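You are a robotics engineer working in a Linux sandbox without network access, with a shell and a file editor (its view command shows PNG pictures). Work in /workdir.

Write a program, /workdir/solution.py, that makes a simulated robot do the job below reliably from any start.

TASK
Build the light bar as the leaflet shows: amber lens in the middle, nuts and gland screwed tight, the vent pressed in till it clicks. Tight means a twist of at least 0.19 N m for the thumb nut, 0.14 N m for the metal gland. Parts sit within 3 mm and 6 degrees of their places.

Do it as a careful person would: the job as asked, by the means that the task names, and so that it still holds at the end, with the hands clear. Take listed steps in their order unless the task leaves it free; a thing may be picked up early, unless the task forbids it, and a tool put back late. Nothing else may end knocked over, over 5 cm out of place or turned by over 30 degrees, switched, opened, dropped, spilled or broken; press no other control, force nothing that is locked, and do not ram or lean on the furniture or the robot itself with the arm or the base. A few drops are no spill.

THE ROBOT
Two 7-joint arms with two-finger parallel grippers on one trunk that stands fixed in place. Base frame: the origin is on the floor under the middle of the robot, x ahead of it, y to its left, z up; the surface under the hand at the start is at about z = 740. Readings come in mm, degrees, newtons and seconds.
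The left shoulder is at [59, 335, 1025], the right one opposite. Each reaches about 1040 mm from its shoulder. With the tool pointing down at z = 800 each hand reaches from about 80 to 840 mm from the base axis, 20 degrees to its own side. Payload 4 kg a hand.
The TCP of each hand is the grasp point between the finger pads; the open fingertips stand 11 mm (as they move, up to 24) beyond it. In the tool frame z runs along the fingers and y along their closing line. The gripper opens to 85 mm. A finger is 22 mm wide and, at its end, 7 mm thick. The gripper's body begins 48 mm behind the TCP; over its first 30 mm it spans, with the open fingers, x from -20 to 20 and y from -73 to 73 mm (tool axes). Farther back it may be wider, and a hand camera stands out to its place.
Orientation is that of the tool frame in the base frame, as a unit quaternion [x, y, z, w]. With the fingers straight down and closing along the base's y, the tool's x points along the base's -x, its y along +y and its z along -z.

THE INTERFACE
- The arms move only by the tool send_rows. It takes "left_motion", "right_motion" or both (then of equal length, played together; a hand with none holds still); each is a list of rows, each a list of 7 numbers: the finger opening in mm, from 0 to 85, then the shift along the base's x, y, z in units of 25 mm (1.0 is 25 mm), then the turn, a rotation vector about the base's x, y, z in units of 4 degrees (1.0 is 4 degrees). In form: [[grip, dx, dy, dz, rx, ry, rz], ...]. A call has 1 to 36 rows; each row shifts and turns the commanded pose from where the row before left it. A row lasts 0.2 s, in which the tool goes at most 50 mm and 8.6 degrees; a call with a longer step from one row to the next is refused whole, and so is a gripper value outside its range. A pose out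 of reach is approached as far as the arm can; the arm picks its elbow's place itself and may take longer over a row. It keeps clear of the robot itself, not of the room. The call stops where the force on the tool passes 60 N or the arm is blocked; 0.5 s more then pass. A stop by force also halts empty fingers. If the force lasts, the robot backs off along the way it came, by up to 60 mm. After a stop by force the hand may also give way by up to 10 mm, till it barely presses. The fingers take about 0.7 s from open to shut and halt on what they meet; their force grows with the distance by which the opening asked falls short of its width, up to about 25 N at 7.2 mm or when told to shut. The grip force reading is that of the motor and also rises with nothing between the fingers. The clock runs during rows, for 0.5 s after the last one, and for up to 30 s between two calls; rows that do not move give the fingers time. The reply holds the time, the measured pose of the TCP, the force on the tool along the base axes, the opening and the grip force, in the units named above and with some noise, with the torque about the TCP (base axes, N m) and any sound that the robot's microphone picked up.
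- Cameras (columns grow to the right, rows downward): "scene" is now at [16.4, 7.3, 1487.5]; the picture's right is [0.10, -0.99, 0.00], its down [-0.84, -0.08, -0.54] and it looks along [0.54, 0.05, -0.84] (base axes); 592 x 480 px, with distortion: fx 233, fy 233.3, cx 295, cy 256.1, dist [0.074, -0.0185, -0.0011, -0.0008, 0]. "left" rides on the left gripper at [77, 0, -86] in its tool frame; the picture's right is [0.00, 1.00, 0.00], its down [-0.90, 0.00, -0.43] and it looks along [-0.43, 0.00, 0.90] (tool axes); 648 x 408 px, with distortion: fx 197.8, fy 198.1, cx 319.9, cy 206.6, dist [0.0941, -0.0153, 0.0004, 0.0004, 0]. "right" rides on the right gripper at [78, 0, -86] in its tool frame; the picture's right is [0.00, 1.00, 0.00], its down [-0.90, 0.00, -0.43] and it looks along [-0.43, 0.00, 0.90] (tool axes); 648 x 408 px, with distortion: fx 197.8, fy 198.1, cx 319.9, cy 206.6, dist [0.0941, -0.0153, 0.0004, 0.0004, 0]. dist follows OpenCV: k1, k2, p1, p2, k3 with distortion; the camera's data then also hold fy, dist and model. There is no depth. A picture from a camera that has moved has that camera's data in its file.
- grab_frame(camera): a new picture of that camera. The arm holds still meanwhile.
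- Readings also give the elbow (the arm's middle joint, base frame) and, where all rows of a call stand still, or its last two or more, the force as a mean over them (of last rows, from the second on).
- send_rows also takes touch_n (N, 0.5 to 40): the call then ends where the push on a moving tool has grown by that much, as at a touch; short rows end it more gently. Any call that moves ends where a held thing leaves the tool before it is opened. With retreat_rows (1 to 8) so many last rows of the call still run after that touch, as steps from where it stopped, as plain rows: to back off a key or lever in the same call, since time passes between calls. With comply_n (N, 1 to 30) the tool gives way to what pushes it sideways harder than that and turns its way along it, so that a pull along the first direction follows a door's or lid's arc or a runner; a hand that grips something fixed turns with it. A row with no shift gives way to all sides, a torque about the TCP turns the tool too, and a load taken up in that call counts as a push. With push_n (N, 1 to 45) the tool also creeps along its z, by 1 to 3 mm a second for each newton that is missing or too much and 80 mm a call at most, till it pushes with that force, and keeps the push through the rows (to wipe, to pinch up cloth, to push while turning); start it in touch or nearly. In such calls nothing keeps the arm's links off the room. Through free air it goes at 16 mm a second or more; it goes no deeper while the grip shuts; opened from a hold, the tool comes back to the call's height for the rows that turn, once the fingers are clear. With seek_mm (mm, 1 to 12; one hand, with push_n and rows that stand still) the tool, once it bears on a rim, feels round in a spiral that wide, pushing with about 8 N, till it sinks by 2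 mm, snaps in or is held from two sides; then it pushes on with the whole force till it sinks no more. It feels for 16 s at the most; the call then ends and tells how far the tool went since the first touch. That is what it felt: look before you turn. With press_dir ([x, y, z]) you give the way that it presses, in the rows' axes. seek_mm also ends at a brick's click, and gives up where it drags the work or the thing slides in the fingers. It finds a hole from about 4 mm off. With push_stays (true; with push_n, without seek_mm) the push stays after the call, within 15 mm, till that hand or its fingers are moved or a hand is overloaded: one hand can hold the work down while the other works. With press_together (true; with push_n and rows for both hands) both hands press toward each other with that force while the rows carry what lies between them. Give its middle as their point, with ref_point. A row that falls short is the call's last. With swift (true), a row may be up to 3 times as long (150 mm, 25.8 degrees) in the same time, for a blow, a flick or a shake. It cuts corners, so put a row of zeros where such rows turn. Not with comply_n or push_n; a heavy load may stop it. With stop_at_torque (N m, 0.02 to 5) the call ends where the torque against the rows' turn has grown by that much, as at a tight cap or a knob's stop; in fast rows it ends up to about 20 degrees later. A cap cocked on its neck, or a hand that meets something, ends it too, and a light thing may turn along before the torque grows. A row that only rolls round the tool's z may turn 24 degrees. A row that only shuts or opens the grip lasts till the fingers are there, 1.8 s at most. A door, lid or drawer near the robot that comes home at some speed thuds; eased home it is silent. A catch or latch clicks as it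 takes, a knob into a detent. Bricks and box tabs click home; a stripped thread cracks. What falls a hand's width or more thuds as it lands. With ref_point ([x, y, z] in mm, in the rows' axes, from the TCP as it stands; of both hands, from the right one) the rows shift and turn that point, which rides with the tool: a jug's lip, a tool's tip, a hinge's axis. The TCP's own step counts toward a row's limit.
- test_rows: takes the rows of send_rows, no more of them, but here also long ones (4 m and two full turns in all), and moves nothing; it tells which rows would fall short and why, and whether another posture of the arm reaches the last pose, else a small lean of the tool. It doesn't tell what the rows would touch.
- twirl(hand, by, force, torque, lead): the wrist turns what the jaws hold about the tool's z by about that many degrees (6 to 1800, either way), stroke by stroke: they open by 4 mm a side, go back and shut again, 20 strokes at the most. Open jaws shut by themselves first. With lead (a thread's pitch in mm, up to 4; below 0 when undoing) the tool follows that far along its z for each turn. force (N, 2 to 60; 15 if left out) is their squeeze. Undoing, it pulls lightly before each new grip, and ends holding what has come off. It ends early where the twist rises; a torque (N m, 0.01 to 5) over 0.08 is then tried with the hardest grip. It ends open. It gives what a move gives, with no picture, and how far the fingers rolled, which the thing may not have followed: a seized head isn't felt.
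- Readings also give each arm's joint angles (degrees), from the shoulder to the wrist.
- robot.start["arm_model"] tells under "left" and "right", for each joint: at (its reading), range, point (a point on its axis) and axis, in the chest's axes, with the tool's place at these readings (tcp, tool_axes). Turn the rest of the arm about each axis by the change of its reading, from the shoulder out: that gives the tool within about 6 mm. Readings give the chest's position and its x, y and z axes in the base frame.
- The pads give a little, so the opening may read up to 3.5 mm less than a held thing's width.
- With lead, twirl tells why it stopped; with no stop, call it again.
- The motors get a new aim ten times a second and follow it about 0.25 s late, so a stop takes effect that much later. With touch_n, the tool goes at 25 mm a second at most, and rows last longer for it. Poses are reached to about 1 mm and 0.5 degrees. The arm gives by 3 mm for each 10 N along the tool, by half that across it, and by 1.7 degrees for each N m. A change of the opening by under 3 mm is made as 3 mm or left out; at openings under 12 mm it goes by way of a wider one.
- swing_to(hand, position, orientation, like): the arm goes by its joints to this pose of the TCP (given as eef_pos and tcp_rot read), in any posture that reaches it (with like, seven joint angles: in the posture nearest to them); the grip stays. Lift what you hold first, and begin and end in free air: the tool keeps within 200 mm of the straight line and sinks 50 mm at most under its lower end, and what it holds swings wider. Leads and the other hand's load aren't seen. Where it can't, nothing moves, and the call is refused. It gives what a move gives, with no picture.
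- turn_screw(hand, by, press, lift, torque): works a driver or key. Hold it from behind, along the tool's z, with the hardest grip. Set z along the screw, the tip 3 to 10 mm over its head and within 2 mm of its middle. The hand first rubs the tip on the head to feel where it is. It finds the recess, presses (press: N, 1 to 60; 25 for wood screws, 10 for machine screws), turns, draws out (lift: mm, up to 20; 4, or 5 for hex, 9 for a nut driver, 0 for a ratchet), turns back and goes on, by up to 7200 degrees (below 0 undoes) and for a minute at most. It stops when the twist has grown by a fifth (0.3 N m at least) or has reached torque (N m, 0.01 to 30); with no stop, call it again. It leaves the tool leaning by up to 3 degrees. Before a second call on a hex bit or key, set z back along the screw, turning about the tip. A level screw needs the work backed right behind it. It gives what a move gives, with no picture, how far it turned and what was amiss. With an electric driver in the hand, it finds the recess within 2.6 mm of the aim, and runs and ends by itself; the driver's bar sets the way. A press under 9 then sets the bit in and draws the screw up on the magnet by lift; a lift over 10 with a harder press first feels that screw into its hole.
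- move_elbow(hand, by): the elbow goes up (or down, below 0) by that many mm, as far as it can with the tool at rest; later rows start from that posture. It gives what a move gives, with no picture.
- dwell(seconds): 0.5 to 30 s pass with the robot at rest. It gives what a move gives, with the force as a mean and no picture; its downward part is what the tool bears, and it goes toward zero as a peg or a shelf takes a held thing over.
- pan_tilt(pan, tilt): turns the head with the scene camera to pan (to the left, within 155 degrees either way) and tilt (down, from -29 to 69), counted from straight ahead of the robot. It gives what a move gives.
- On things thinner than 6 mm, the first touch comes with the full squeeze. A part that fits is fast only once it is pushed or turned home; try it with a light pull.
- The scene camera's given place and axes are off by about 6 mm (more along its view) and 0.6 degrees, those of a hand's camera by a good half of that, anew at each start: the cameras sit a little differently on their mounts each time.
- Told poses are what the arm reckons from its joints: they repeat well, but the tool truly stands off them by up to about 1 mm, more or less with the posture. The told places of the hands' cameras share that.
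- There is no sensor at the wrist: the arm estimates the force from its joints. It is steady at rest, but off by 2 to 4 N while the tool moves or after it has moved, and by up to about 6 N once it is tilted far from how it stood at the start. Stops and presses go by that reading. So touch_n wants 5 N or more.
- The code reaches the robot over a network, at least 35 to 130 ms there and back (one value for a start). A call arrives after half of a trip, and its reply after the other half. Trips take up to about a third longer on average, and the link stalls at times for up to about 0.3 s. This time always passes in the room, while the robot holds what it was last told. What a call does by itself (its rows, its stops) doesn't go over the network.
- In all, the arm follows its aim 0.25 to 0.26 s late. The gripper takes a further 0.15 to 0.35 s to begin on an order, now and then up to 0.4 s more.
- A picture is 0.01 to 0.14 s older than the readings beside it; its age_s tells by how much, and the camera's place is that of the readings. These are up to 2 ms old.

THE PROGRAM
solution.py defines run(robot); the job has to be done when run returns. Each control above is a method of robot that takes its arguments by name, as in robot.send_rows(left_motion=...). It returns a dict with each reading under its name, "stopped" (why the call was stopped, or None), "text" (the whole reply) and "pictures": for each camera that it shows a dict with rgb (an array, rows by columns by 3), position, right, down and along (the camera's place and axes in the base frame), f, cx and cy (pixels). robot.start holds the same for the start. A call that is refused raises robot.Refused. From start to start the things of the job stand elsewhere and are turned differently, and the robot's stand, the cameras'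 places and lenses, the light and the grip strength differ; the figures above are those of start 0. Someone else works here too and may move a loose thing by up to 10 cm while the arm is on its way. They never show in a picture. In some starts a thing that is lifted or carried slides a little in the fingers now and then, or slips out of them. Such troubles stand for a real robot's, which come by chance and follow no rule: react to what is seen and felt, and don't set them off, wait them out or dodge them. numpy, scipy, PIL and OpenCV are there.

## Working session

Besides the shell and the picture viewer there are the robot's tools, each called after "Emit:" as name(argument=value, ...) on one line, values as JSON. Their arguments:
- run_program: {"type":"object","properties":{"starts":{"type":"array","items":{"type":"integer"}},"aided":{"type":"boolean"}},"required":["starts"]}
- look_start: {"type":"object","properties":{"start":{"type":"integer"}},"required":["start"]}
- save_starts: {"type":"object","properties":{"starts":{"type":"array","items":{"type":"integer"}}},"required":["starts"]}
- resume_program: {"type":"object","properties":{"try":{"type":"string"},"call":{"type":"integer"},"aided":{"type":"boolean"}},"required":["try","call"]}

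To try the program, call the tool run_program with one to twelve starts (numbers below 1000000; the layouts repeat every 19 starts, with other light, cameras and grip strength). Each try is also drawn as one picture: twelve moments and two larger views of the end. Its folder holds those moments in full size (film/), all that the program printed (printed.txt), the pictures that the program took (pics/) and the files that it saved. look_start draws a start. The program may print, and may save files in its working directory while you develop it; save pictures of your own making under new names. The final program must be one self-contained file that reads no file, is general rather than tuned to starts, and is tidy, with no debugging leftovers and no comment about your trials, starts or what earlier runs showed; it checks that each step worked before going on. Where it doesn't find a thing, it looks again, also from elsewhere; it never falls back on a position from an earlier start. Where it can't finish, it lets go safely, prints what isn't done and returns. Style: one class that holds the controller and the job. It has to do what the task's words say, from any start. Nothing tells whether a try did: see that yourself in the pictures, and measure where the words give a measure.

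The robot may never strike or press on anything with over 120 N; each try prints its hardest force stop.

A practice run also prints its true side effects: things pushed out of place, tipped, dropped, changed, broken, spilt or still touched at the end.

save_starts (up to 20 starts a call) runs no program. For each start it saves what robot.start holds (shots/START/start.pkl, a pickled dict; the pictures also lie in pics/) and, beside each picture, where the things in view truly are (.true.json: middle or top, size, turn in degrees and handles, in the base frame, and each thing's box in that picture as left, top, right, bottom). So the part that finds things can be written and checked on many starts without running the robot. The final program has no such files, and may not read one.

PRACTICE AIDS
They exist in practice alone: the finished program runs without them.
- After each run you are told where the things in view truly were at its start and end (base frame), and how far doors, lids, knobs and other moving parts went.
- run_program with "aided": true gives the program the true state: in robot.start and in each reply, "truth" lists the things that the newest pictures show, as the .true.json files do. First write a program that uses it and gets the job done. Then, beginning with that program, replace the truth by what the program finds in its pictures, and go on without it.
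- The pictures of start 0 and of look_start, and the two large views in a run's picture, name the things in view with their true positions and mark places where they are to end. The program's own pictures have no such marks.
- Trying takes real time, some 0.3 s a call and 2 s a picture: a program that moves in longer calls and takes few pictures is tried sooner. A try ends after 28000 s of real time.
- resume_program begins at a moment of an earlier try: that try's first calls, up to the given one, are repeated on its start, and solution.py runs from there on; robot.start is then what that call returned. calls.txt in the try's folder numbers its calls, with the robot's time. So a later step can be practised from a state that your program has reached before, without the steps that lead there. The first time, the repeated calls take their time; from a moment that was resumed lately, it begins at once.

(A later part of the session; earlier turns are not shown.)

```bash
cd /workdir && cat dev/a_geo.py dev/b_see.py dev/z_dbg.py
```

```text
import contextlib
import itertools
from types import SimpleNamespace as Item

import cv2
import numpy as np
from scipy import ndimage
from scipy.optimize import least_squares
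from scipy.spatial.transform import Rotation

UP = np.array([0., 0., 1.])
FLAT = np.array([1., 1., 0.])
CAMERA_AT = np.array([77., 0., -86.])
WRIST_AT = np.array([0., 0., -309.5])
SHOULDERS = {'left': np.array([59., 335., 1025.]), 'right': np.array([59., -335., 1025.])}


def spin(vector):
    return Rotation.from_rotvec(np.radians(vector)).as_matrix()


def rz(degrees):
    return spin(UP * degrees)


def angles(matrix):
    return np.degrees(Rotation.from_matrix(matrix).as_rotvec())


def wrap(angle, period=360.):
    return (angle + period / 2) % period - period / 2


def bearing(vector):
    return np.degrees(np.arctan2(vector[1], vector[0]))


def gap(a, b):
    return np.hypot(a[0] - b[0], a[1] - b[1])


def tool(yaw, lean=0., tilt=0.):
    """Fingers down, camera on the side that yaw points to. lean swings the fingers toward that side, tilt across it."""
    return rz(yaw) @ np.diag([1., -1., -1.]) @ spin([0, lean, 0]) @ spin([tilt, 0, 0])


def heading(rot):
    return bearing(np.cross(UP, rot[:, 1]))


def tip_reach(opening):
    """How far the fingertips stand beyond the TCP."""
    return np.sqrt(57.15 ** 2 - (opening / 2 - 5) ** 2) - 32.3


def camera_axes(picture):
    u, _, vt = np.linalg.svd(np.array([picture['right'], picture['down'], picture['along']]))
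    return u @ vt


def project(view, points):
    local = (np.asarray(points, float) - view.pos) @ view.rot.T
    depth = np.maximum(local[..., 2], 1e-3)
    x, y = local[..., 0] / depth, local[..., 1] / depth
    r2 = x * x + y * y
    k1, k2, p1, p2, k3 = view.dist
    gain = 1 + r2 * (k1 + r2 * (k2 + r2 * k3))
    pixels = np.stack([view.f * (x * gain + 2 * p1 * x * y + p2 * (r2 + 2 * x * x)) + view.cx,
                       view.fy * (y * gain + p1 * (r2 + 2 * y * y) + 2 * p2 * x * y) + view.cy], -1)
    pixels[(depth < 1) | (r2 > 3.6)] = -1e4
    return pixels


def remount(view, error):
    """The view as seen from a camera that is shifted and turned on its mount."""
    return Item(**{**vars(view), 'pos': view.pos + view.rot.T @ error[:3], 'rot': spin(error[3:6]).T @ view.rot})


def blot(view, corners):
    """The pixels that a convex body covers."""
    mask = np.zeros(view.rgb.shape[:2], np.uint8)
    pixels = project(view, np.linspace(corners[:, None], corners[None], 13).reshape(-1, 3))
    cv2.fillConvexPoly(mask, cv2.convexHull(pixels[pixels[:, 0] > -1e3].astype(np.int32)), 1)
    return cv2.dilate(mask, np.ones((5, 5), np.uint8)) > 0


def finger_mask(view, hand):
    """The pixels that the gripper covers."""
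    half, tip = hand.width / 2, tip_reach(hand.width)
    links = [[(11, half, tip), (11, half + 8, tip), (11, half, tip - 38), (11, half + 8, tip - 38)],
             [(11, half + 12, tip - 33), (13, half + 31, tip - 46), (13, half + 31, tip - 56), (20, half + 2, tip - 42)],
             [(20, half + 2, tip - 42), (20, half + 13, tip - 42), (20, 7, -66), (20, 22, -66)],
             [(13, half + 31, tip - 46), (13, half + 15, tip - 46), (13, 40, -72), (13, 70, -72), (13, 76, -50)],
             [(22, 0, -52), (22, 24, -52), (30, 0, -68), (30, 30, -68)]]
    bodies = [np.array([(a * x, side * y, z) for x, y, z in link for a in (1, -1)]) for link in links for side in (1, -1)]
    return np.any([blot(view, hand.pos + corners @ hand.rot.T) for corners in bodies], 0)


def ring(radius, z, tint, at=(0, 0), wall=0):
    """A round edge. tint weighs the colours so that they rise outward; wall is 1 where a wall hangs from its outside."""
    phase = np.linspace(0, 2 * np.pi, max(20, int(radius * 3)), endpoint=False)
    out = np.c_[np.cos(phase), np.sin(phase), 0 * phase]
    return Item(points=np.array([*at, z]) + radius * out, normals=out, tint=tint, wall=wall)


def frame(length, width, z, tint, corner=3., step=2., wall=0, at=(0, 0)):
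    """A rectangular edge, like ring."""
    points, normals = [], []
    for axis, (half, side) in enumerate(((length / 2, width / 2), (width / 2, length / 2))):
        along = np.linspace(corner - side, side - corner, max(3, int(2 * (side - corner) / step)))
        for sign in (1, -1):
            out = np.eye(3)[axis] * sign
            points.append(np.array([*at, z]) + half * out + along[:, None] * np.eye(3)[1 - axis])
            normals.append(np.tile(out, (len(along), 1)))
    return Item(points=np.vstack(points), normals=np.vstack(normals), tint=tint, wall=wall)


def find_edges(view, edge, pos, rot, reach):
    """Looks across a model edge for the colour step that belongs to it."""
    points, normals = edge.points @ rot.T + pos, edge.normals @ rot.T
    pixels = project(view, points)
    along = project(view, points + .1 * np.cross(rot[:, 2], normals)) - pixels
    across = along[:, ::-1] * [1, -1] / (np.linalg.norm(along, axis=1, keepdims=True) + 1e-12)
    across *= np.sign(np.sum((project(view, points + .1 * normals) - pixels) * across, 1))[:, None]
    steps = np.arange(-reach - 2, reach + 2.01, .25)
    where = (pixels[:, None] + across[:, None] * steps[None, :, None]).astype(np.float32)
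    colours = cv2.remap(view.rgb, where[..., 0], where[..., 1], cv2.INTER_CUBIC, borderMode=cv2.BORDER_REPLICATE)
    slopes = ndimage.gaussian_filter1d(colours, 3., axis=1, order=1, mode='nearest') * 4
    slope = np.linalg.norm(slopes, axis=2) / 1.7 if edge.tint is None else slopes @ np.array(edge.tint, float)
    best = np.argmax(slope[:, 8:-8], 1) + 8
    before, peak, after = (slope[np.arange(len(best)), best + k] for k in (-1, 0, 1))
    shift = steps[best] + .125 * np.clip((before - after) / np.minimum(before - 2 * peak + after, -1e-9), -2, 2)
    size = np.array(view.rgb.shape[1::-1])
    spot = np.clip(pixels, 0, size - 1).astype(int)
    seen = np.all((pixels > 5) & (pixels < size - 6), 1) & ~view.hidden[spot[:, 1], spot[:, 0]]
    seen &= np.sum((view.pos - points) * normals, 1) * edge.wall < 6
    good = seen & (peak > 3) & (peak >= np.maximum(before, after))
    return Item(view=view, points=edge.points[good], pixels=(pixels + across * shift[:, None])[good],
                across=across[good], tried=seen.sum())


def misfit(found, pos, rot, view=None):
    return np.sum((project(view or found.view, found.points @ rot.T + pos) - found.pixels) * found.across, 1)


def fit(view, model, pos, rot, slack, reaches=(4, 2, 1.5)):
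    """Fits a model's edges to a view. slack: how far it may stand from pos and rot, along and about its own axes."""
    slack, pos, x = np.maximum(slack, .01), np.array(pos, float), np.zeros(6)

    def pose(x):
        return pos + rot @ x[:3], rot @ spin(x[3:])

    def errors(x):
        place = pose(x)
        return np.concatenate([misfit(edge, *place) for edge in found])

    def softened(x):
        error = errors(x) / scale
        return np.r_[scale * np.sign(error) * np.sqrt(np.log1p(error ** 2)), x / slack]

    for reach in reaches:
        found, scale = [find_edges(view, edge, *pose(x), reach) for edge in model], max(.5, reach / 4)
        x = least_squares(softened, x, x_scale=np.minimum(slack, 1), max_nfev=25, xtol=1e-4, ftol=1e-4).x
    hits = np.sum(np.abs(errors(x)) < .8)
    pos, rot = pose(x)
    return Item(pos=pos, rot=rot, yaw=bearing(rot[:, 0]), found=found, hits=hits,
                share=hits / max(1, sum(edge.tried for edge in found)))


def sample(view, points):
    """The colours that a view shows at a grid of points, and where it shows any."""
    where = project(view, points).astype(np.float32)
    return (cv2.remap(view.rgb, where[..., 0], where[..., 1], cv2.INTER_LINEAR),
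            cv2.remap((~view.hidden).astype(np.uint8), where[..., 0], where[..., 1], cv2.INTER_NEAREST) > 0)


def rectify(view, middle, half, res):
    """The picture as it lies on the level plane through middle; rows run along x and columns along y."""
    x, y = (np.arange(-int(h / res), int(h / res) + 1) * res for h in half)
    points = np.asarray(middle) + np.stack(np.broadcast_arrays(x[:, None], y[None], 0.), -1)
    return *sample(view, points), points


TAN = np.array([170., 157., 131.])
RED, BLUE, WARM, LIGHT = np.array([[1., -1, 0], [0, 0, 1], [1, 0, -1], [.6, .6, .6]])
STUDS = [(a * 124.85, b * 28.) for a in (1, -1) for b in (1, -1)]
GLAND_HOLE, VENT_HOLE = (146.7, 20.1), (146.7, -21.9)


def tones(image):
    """Brightness, blueness and greenness against the table's colour."""
    r, g, b = np.moveaxis(np.log((image + 5) / (TAN + 5)), -1, 0)
    return (r + g + b) / 3, b - r, g - (r + b) / 2


def balance(view, level):
    """Takes the camera's cast and exposure out of a picture by the table, the warmest wide area in it."""
    image, valid, _ = rectify(view, (620, 0, level), (220, 550), 6)
    pixels = image[valid]
    _, blue, green = tones(pixels)
    plain = np.abs(green - np.median(green)) < .12
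    cast = np.percentile(blue[plain], 20)
    for _ in range(4):
        table = plain & (np.abs(blue - cast) < .08)
        cast = np.median(blue[table])
    view.rgb = (view.rgb * TAN / np.median(pixels[table], 0)).astype(np.float32)


def classes(image, res):
    light, blue, green = tones(image)
    grey, warm = (blue > .12) & (blue < .5), (blue < -.3) & (green > .03)
    white, dark, lemon = grey & (light > .12), grey & (light < -.5), green > .3 - blue / 12
    span = cv2.morphologyEx(light, cv2.MORPH_GRADIENT, np.ones((2 * int(2.5 / res) + 1,) * 2))
    return dict(table=(np.abs(blue) < .11) & (light + 2 * blue < .33) & (light > -.6), busy=span > .25, grey=grey,
                white=white, dim=grey & (light < -.25), metal=grey & ~dark, blue=blue > .55, warm=warm,
                yellow=warm & lemon & (blue < -.6), amber=warm & ~lemon & (blue < -.9), red=(blue < -.3) & (green < -.1))


# size: length, width and height of the face that is looked for. period: its symmetry in degrees, 0 if round.
# looks: (colour, least share, most share) in a band so many mm inside the outline. edges: the model to fit.
KINDS = dict(
    base=Item(size=(345.6, 85.2, 23.5), period=360, share=.55, looks={(4, 50): [('metal', .75, 1)], (-24, -8): [('metal', 0, .4)]},
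              edges=[frame(345.6, 85.2, 23.5, WARM, 3, 5, 1), ring(7.85, 23.5, LIGHT, GLAND_HOLE),
                     ring(5.55, 23.5, LIGHT, VENT_HOLE)]),
    gasket=Item(size=(281.7, 84., 4.), period=180, share=.6, looks={(2, 15): [('red', .6, 1)]},
                edges=[frame(281.7, 84., 4, -RED, 8, 4, 1), frame(193.2, 49.4, 4, RED, 3, 4, -1)]
                + [ring(3.05, 4, RED, at) for at in STUDS]),
    hood=Item(size=(281.7, 84., 5.), period=180, share=.6, looks={(1, 8): [('dim', .6, 1)], (22, 50): [('dim', 0, .5)]},
              edges=[frame(281.7, 84., 5, LIGHT, 8, 4, 1)] + [ring(3.1, 5, LIGHT, at) for at in STUDS]),
    driver=Item(size=(35.6, 26.6, 22.), period=180, share=.7, looks={(5, 20): [('white', .45, 1)], (-3, 5): [('blue', .15, 1)]},
                edges=[frame(31.3, 20.3, 22.4, (-1, 0, 0), 2, 1.5), frame(35.6, 26.6, 22, WARM, 3, 2, 1)]),
    module=Item(size=(38.1, 38.1, 9.2), period=180, share=.7, looks={(2, 20): [('white', .45, .88), ('warm', .025, .25)]},
                edges=[frame(38.1, 38.1, 9.2, -BLUE, 4, 2, 1), ring(9.9, 9.2, BLUE), ring(1.9, 9.2, BLUE, (14, 14)),
                       ring(1.9, 9.2, BLUE, (-14, -14))]),
    cup=Item(size=(38., 38., 24.8), period=0, share=.42,
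             looks={(2, 20): [('grey', .72, 1), ('busy', .55, 1), ('white', 0, .48), ('warm', 0, .04), ('blue', 0, .02)]},
             edges=[ring(7.4, 1.5, LIGHT), ring(17., 24.8, LIGHT), ring(19., 24., WARM)]),
    flood=Item(size=(38., 38., 14.3), period=0, share=.7, looks={(3, 20): [('white', .85, 1), ('busy', 0, .2)], (-12, -4): [('white', 0, .3)]},
               edges=[ring(19., 14.3, -BLUE, wall=1)]),
    amber=Item(size=(38., 38., 14.3), period=0, share=.7, looks={(2, 20): [('amber', .22, 1), ('warm', .4, 1), ('grey', 0, .15)]},
               edges=[ring(19., 14.3, -WARM, wall=1)]),
    nut=Item(size=(24., 24., 18.8), period=0, share=.5, looks={(2, 12): [('dim', .85, 1)], (5, 12): [('busy', 0, .3)], (-12, -4): [('dim', 0, .35)]},
             edges=[ring(12.3, 17.8, LIGHT, wall=1)]),
    vent=Item(size=(18., 18., 20.), period=0, share=.6, looks={(2, 9): [('yellow', .6, 1)]}, edges=[ring(9., 20., -WARM, wall=1)]),
    gland=Item(size=(28., 28., 18.), period=0, share=.7, edges=[ring(4., 32., LIGHT)],
               looks={(3, 14): [('metal', .15, 1), ('dim', 0, .35), ('warm', 0, .1)], (6, 14): [('busy', .6, 1)],
                      (-14, -7): [('grey', 0, .12)]}))
KINDS['lying'] = Item(**{**vars(KINDS['gland']), 'period': 360})
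# A gland on its side, x toward its dome: (weight, x from, x to, |y| from, |y| to) for brightness and for blueness.
LYING = ([(-1.3, -5.5, -3, 7, 12), (.65, -9.5, -6.5, 7, 12), (.65, -2, 2, 7, 12), (.5, 10, 14, 0, 7), (-.5, -15, -11, 0, 12)],
         [(4, -10, 12, 0, 6.5), (-2, -10, 12, 8, 12), (-1, 18, 21, 0, 7), (-1, -21, -18, 0, 7)])


def outside(kind, x, y):
    """How far points of a thing's own frame lie outside its outline."""
    length, width, _ = KINDS[kind].size
    return np.maximum(abs(x) - length / 2, abs(y) - width / 2) if length > 100 else np.hypot(x, y) - length / 2


def beyond(thing, points):
    """How far points lie outside the outline of a thing."""
    local = (points - thing.pos) @ rz(thing.yaw)
    length, width, _ = KINDS[thing.kind].size
    if KINDS[thing.kind].period:
        return np.maximum(abs(local[..., 0]) - length / 2, abs(local[..., 1]) - width / 2)
    return np.hypot(local[..., 0], local[..., 1]) - length / 2


def scan(view, kind, middle, half):
    """The places round middle, on its level, whose colours match a kind of thing; alone tells how free each stands."""
    spec = KINDS[kind]
    long = spec.size[0] > 100
    res = 4. if long else 2. if half > 150 else 1.25
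    image, valid, points = rectify(view, middle + UP * spec.size[2], (half, half), res)
    masks = classes(image, res)
    reach = int((np.hypot(*spec.size[:2]) / 2 + 25) / res)
    x, y = np.mgrid[-reach:reach + 1, -reach:reach + 1] * res
    best, yaws, alone = np.zeros((3, *valid.shape))
    for yaw in np.arange(0, 180, 3) if long else [0.]:
        c, s = np.cos(np.radians(yaw)), np.sin(np.radians(yaw))
        depth, score = -outside(kind, c * x + s * y, c * y - s * x), np.ones(valid.shape)
        for (start, end), colours in {**spec.looks, (-13, -5): [('table', .2, 1)]}.items():
            band = np.float32((depth >= start) & (depth <= end))
            seen, *hits = (cv2.filter2D(np.float32(mask), -1, band / band.sum(), borderType=cv2.BORDER_CONSTANT)
                           for mask in [valid] + [valid & masks[colour[0]] for colour in colours])
            score *= seen > (.6 if long or start < 0 else .9)
            for hit, (_, least, most) in zip(hits, colours):
                share = hit / np.maximum(seen, .01)
                score *= (share > least - .001) * (share < most + .001) * (1 + share * (least > 0))
        better = score > best
        best[better], yaws[better], alone[better] = score[better], yaw, share[better]
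    finds = []
    while best.max() > 0:
        peak = np.unravel_index(best.argmax(), best.shape)
        near = np.linalg.norm(points - points[peak], axis=2) < spec.size[0] * .8
        spot = points[near & (best > best[peak] * .98)].mean(0)
        finds.append(Item(kind=kind, pos=spot - UP * spec.size[2], yaw=yaws[peak], alone=alone[peak]))
        best[near] = 0
    return finds


def measure_lying(view, middle):
    """The pose of a gland that lies on its side."""
    image, _, points = rectify(view, middle + UP * 18, (30, 30), .6)
    channels = [np.float32(np.clip(tone, -.6, .4)) for tone in tones(image)[:2]]
    x, y = np.mgrid[-36:37, -36:37] * .6
    poses = []
    for yaw in np.arange(0, 360, 4.):
        c, s = np.cos(np.radians(yaw)), np.sin(np.radians(yaw))
        along, across, score = c * x + s * y, abs(c * y - s * x), 0
        for channel, boxes in zip(channels, LYING):
            for weight, start, end, inner, outer in boxes:
                box = np.float32((along >= start) & (along <= end) & (across >= inner) & (across <= outer))
                score = score + weight * cv2.filter2D(channel, -1, box / box.sum())
        peak = np.unravel_index(score.argmax(), score.shape)
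        poses.append(Item(kind='lying', pos=points[peak] - UP * 18, yaw=yaw, share=score[peak]))
    return max(poses, key=lambda pose: pose.share)


def measure(view, thing, loose=6.):
    """The pose of a thing that was seen roughly; share tells how much of its edges is there."""
    spec = KINDS[thing.kind]
    if spec.size[0] > 100:
        yaws, reaches = thing.yaw + np.arange(0, spec.period, 180), (9, 4, 2, 1.5)
    else:
        yaws, reaches = thing.yaw + np.arange(0, 180 if spec.period == 180 else 1, 22.5), (4, 2.5, 1.5)
    slack = (loose, loose, 8 if thing.kind == 'gasket' else 0, 0, 0, 15 * bool(spec.period))
    best = max((fit(view, spec.edges, thing.pos, rz(yaw), slack, reaches) for yaw in yaws), key=lambda each: each.share)
    if thing.kind not in ('gland', 'lying'):
        return Item(kind=thing.kind, **vars(best))
    bore = sample(view, best.pos + np.array([[(x, y, 32) for x in (-1.5, 0, 1.5)] for y in (-1.5, 0, 1.5)]))[0]
    if best.share > .85 and tones(bore)[0].max() < -.45:
        return Item(kind='gland', **vars(best))
    return measure_lying(view, thing.pos)


def contours(view, load, face, drop):
    """Which way the colours change over the face of a held thing, as complex numbers that don't tell up from down."""
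    points = view.tool_pos + (load.at + face @ load.rot.T) @ view.tool_rot.T - UP * drop
    image, valid = sample(Item(**{**vars(view), 'hidden': view.fingers}), points)
    down, right = np.gradient(ndimage.gaussian_filter(np.log(image + 25), (1, 1, 0)), axis=(0, 1))
    change = np.sum((down + 1j * right) ** 2, 2)
    return change / (abs(change) + .003) * ndimage.binary_erosion(valid, iterations=2)


def footprint(kind, margin, z):
    """A grid of points over a thing's outline, in its own frame, and which of them lie within it."""
    length, width, _ = KINDS[kind].size
    x, y = np.mgrid[-length / 2 - 3:length / 2 + 3:.8, -width / 2 - 3:width / 2 + 3:.8]
    points = np.stack([x, y, z + 0 * x], -1)
    return points, beyond(Item(kind=kind, pos=np.zeros(3), yaw=0.), points) < margin


def slippage(view, load):
    """How far a held thing has slid down since the picture that was taken when it was gripped."""
    face, within = footprint(load.kind, 2, KINDS[load.kind].size[2])
    gripped = contours(load.view, load, face, 0).conj() * within
    drop = max(np.arange(0, 16, .5), key=lambda drop: np.sum(gripped * contours(view, load, face, drop)).real
               * (1.15 if abs(drop - load.drop) < 1.6 else 1))
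    return drop if drop > 1.2 else 0.


def change(before, after, kind, pos, rot):
    """How much the colours differ between two pictures, at most, on the place of a thing."""
    points, within = footprint(kind, -3, 0)
    (first, seen), (second, seen_again) = (sample(view, pos + points @ rot.T) for view in (before, after))
    difference = ndimage.gaussian_filter(np.log((first + 25) / (second + 25)), (2, 2, 0))
    return np.max(abs(difference).max(2) * (within & ndimage.binary_erosion(seen & seen_again, iterations=4)))


import pickle, sys, traceback
np.set_printoptions(suppress=True, linewidth=200, precision=2, legacy='1.25')
LOG = []
def keep(self, hand, view, rgb):
    f = sys._getframe(2); tag = f.f_code.co_name
    if tag == 'peer': tag = f.f_back.f_code.co_name
    if tag == 'locate': tag += ':' + f.f_back.f_back.f_code.co_name
    if tag == 'take': tag += ':held' if hand.load else ':hover'
    print(f'   [{len(LOG)} {tag}]', end='')
    LOG.append(dict(tag=tag, kind=self.todo[0].kind if self.todo else '', step=self.todo[0].at if self.todo else None, cam=hand.name,
                    view={**vars(view), 'rgb': rgb, 'hidden': None, 'fingers': None},
                    hand={**vars(hand), 'load': hand.load and {k: v for k, v in vars(hand.load).items() if k != 'view'}}, clock=self.clock,
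                    base=(lambda b: b and (b.pos, b.yaw))(self.long.get('base')), truth=self.reply.get('truth')))
LightBar.keep = keep
def report(self, view, step, ch):
    b = self.long['base']; foot = b.pos + b.rot @ step.at
    p = fit(view, KINDS[step.kind].edges, foot, b.rot, (2, 2, 0, 0, 0, 3 * bool(KINDS[step.kind].period)), (2, 1.5))
    print('   confirm', (p.pos - foot)[:2].round(1), round(p.share, 2), 'change', round(ch, 2))
LightBar.report = report
def final(self):
    try:
        h = self.hands[1]; b = self.long['base']
        if not h.load:
            self.peer(h, b.pos + b.rot @ [146, 0, 0] - [60, 0, 0], 110, 0, (45,))
            print('FINAL', round(self.clock), [(t['name'][-6:], t['centre'], t['tilt']) for t in self.reply.get('truth') or [] if 'gland' in t['name'] or 'vent' in t['name']])
    except Exception as e: print(e)
LightBar.final = final
def run(robot):
    try: LightBar(robot).run()
    except Exception: traceback.print_exc(file=sys.stdout)
    finally: pickle.dump(LOG, open('log.pkl', 'wb'))
```

```bash
cd /workdir && sed -n 222,305p dev/c_job.py
```

```text
            view.hidden = view.fingers | blot(view, hand.pos + (hand.load.at + box @ hand.load.rot.T) @ hand.rot.T)
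        self.keep(hand, view, picture['rgb'])  #dbg
        balance(view, hand.table)
        return view

    def peer(self, hand, spot, height, yaw=None, leans=(15, 25, 35, 45, 0)):
        """A picture from straight above a spot, or None if that is out of reach; it also renews the map of the table."""
        if yaw is None:
            yaw = bearing(spot - hand.shoulder)
        for turn, lean in itertools.product((0, 60, -60, 110, -110), [None] if hand.load else leans):
            rot = rz(yaw + turn - heading(hand.load.rot.T)) @ hand.load.rot.T if hand.load else tool(yaw + turn, lean)
            pos = spot * FLAT + UP * (hand.table + height) - rot @ CAMERA_AT
            if strain(hand, pos, rot) < np.inf and self.can_go(hand, *self.route(hand, pos, rot)):
                break
        else:
            return None
        path = self.route(hand, pos, rot)
        if not hand.load:
            if hand.opening < 85 and hand.pos[2] < hand.table + 100:
                self.go(hand, *path[:-2])
                path = path[-2:]
            hand.opening = 85.
        self.go(hand, *path, hold=2)
        view = self.look(hand)
        image, valid = sample(view, GROUND + UP * (hand.table + 4))
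        valid &= np.linalg.norm((GROUND - view.pos)[..., :2], axis=2) < 1.1 * height
        table = ndimage.median_filter(classes(image, 2.)['table'], 3)
        self.ground[valid] = np.where(table, 1, -1)[valid]
        return view

    def heights(self, thing=None):
        """Maps of how high things stand on the table, a close one and one with a margin, without the given thing."""
        taken = cv2.morphologyEx(np.uint8(self.ground < 1), cv2.MORPH_CLOSE, disc(5))
        wide = cv2.dilate(cv2.morphologyEx(taken, cv2.MORPH_OPEN, disc(27)), disc(11)) & taken
        base = self.long['base']
        heights = np.where((wide > 0) & (GROUND[..., 0] > base.pos[0] + 130), 300, 28 * taken).astype(np.float32)
        for name, other in self.long.items():
            depth = beyond(other, GROUND)
            heights[depth < 40] = np.minimum(heights[depth < 40], TOPS[name])
            heights[depth < 0] = TOPS[name]
        heights[beyond(Item(kind='hood', pos=base.pos + base.rot[:, 0] * COVER, yaw=base.yaw), GROUND) < 0] = 66
        if thing:
            heights[beyond(thing, GROUND) < dict(driver=13, gasket=25, hood=25).get(thing.kind, 6)] = 0
        return heights, cv2.dilate(heights, disc(7))

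    def nearest_hand(self, spot):
        return min(self.hands, key=lambda hand: gap(spot, hand.shoulder))

    def sight(self, hand, view, kind, middle, half):
        """The loose things of a kind that a picture shows."""
        finds = scan(view, kind, middle * FLAT + UP * (hand.table + RACK * (kind == 'gasket')), half)
        return [find for find in finds if all(beyond(thing, find.pos) > 0 for name, thing in self.long.items()
                                              if name in ('base', 'hood') and name != kind)]

    def survey(self):
        x, y, yaw = next(self.outlooks)
        spot = np.array([x, y, 0.])
        hand = self.nearest_hand(spot)
        view = self.peer(hand, spot, 330, yaw, (25, 10, 40))
        for kind in {'base', *(step.kind for step in self.todo)} if view else ():
            long = KINDS[kind].size[0] > 100
            for find in self.sight(hand, view, kind, spot, 420 if long else 300):
                twins = [lead for lead in self.leads if lead.kind == kind and gap(lead.pos, find.pos) < 25]
                self.leads = [lead for lead in self.leads if not any(lead is twin for twin in twins)]
                self.leads.append(max(twins + [find], key=lambda lead: lead.alone))
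                if kind == 'hood' and find.alone > .75:
                    self.long.setdefault(kind, find)

    def remember(self, spot, kind=None):
        """Notes the first place to look for the part that is next."""
        self.leads.append(Item(kind=kind or self.todo[0].kind, pos=spot, yaw=0., alone=2.))

    def lead(self, kind):
        """Where a thing of a kind was seen; looks over the table from place after place till there is one."""
        for count in range(len(OUTLOOKS) + 1):
            least = .78 if count < 3 else .45 if count < 7 else 0
            fair = [i for i, lead in enumerate(self.leads) if lead.kind == kind and lead.alone > least]
            if fair:
                return self.leads.pop(max(fair, key=lambda i: self.leads[i].alone))
            self.survey()
        raise Setback(f'no {kind} in sight')

    def inspect(self, hand, lead):
        """Measures a thing from close above, and follows it if it has been moved."""
```

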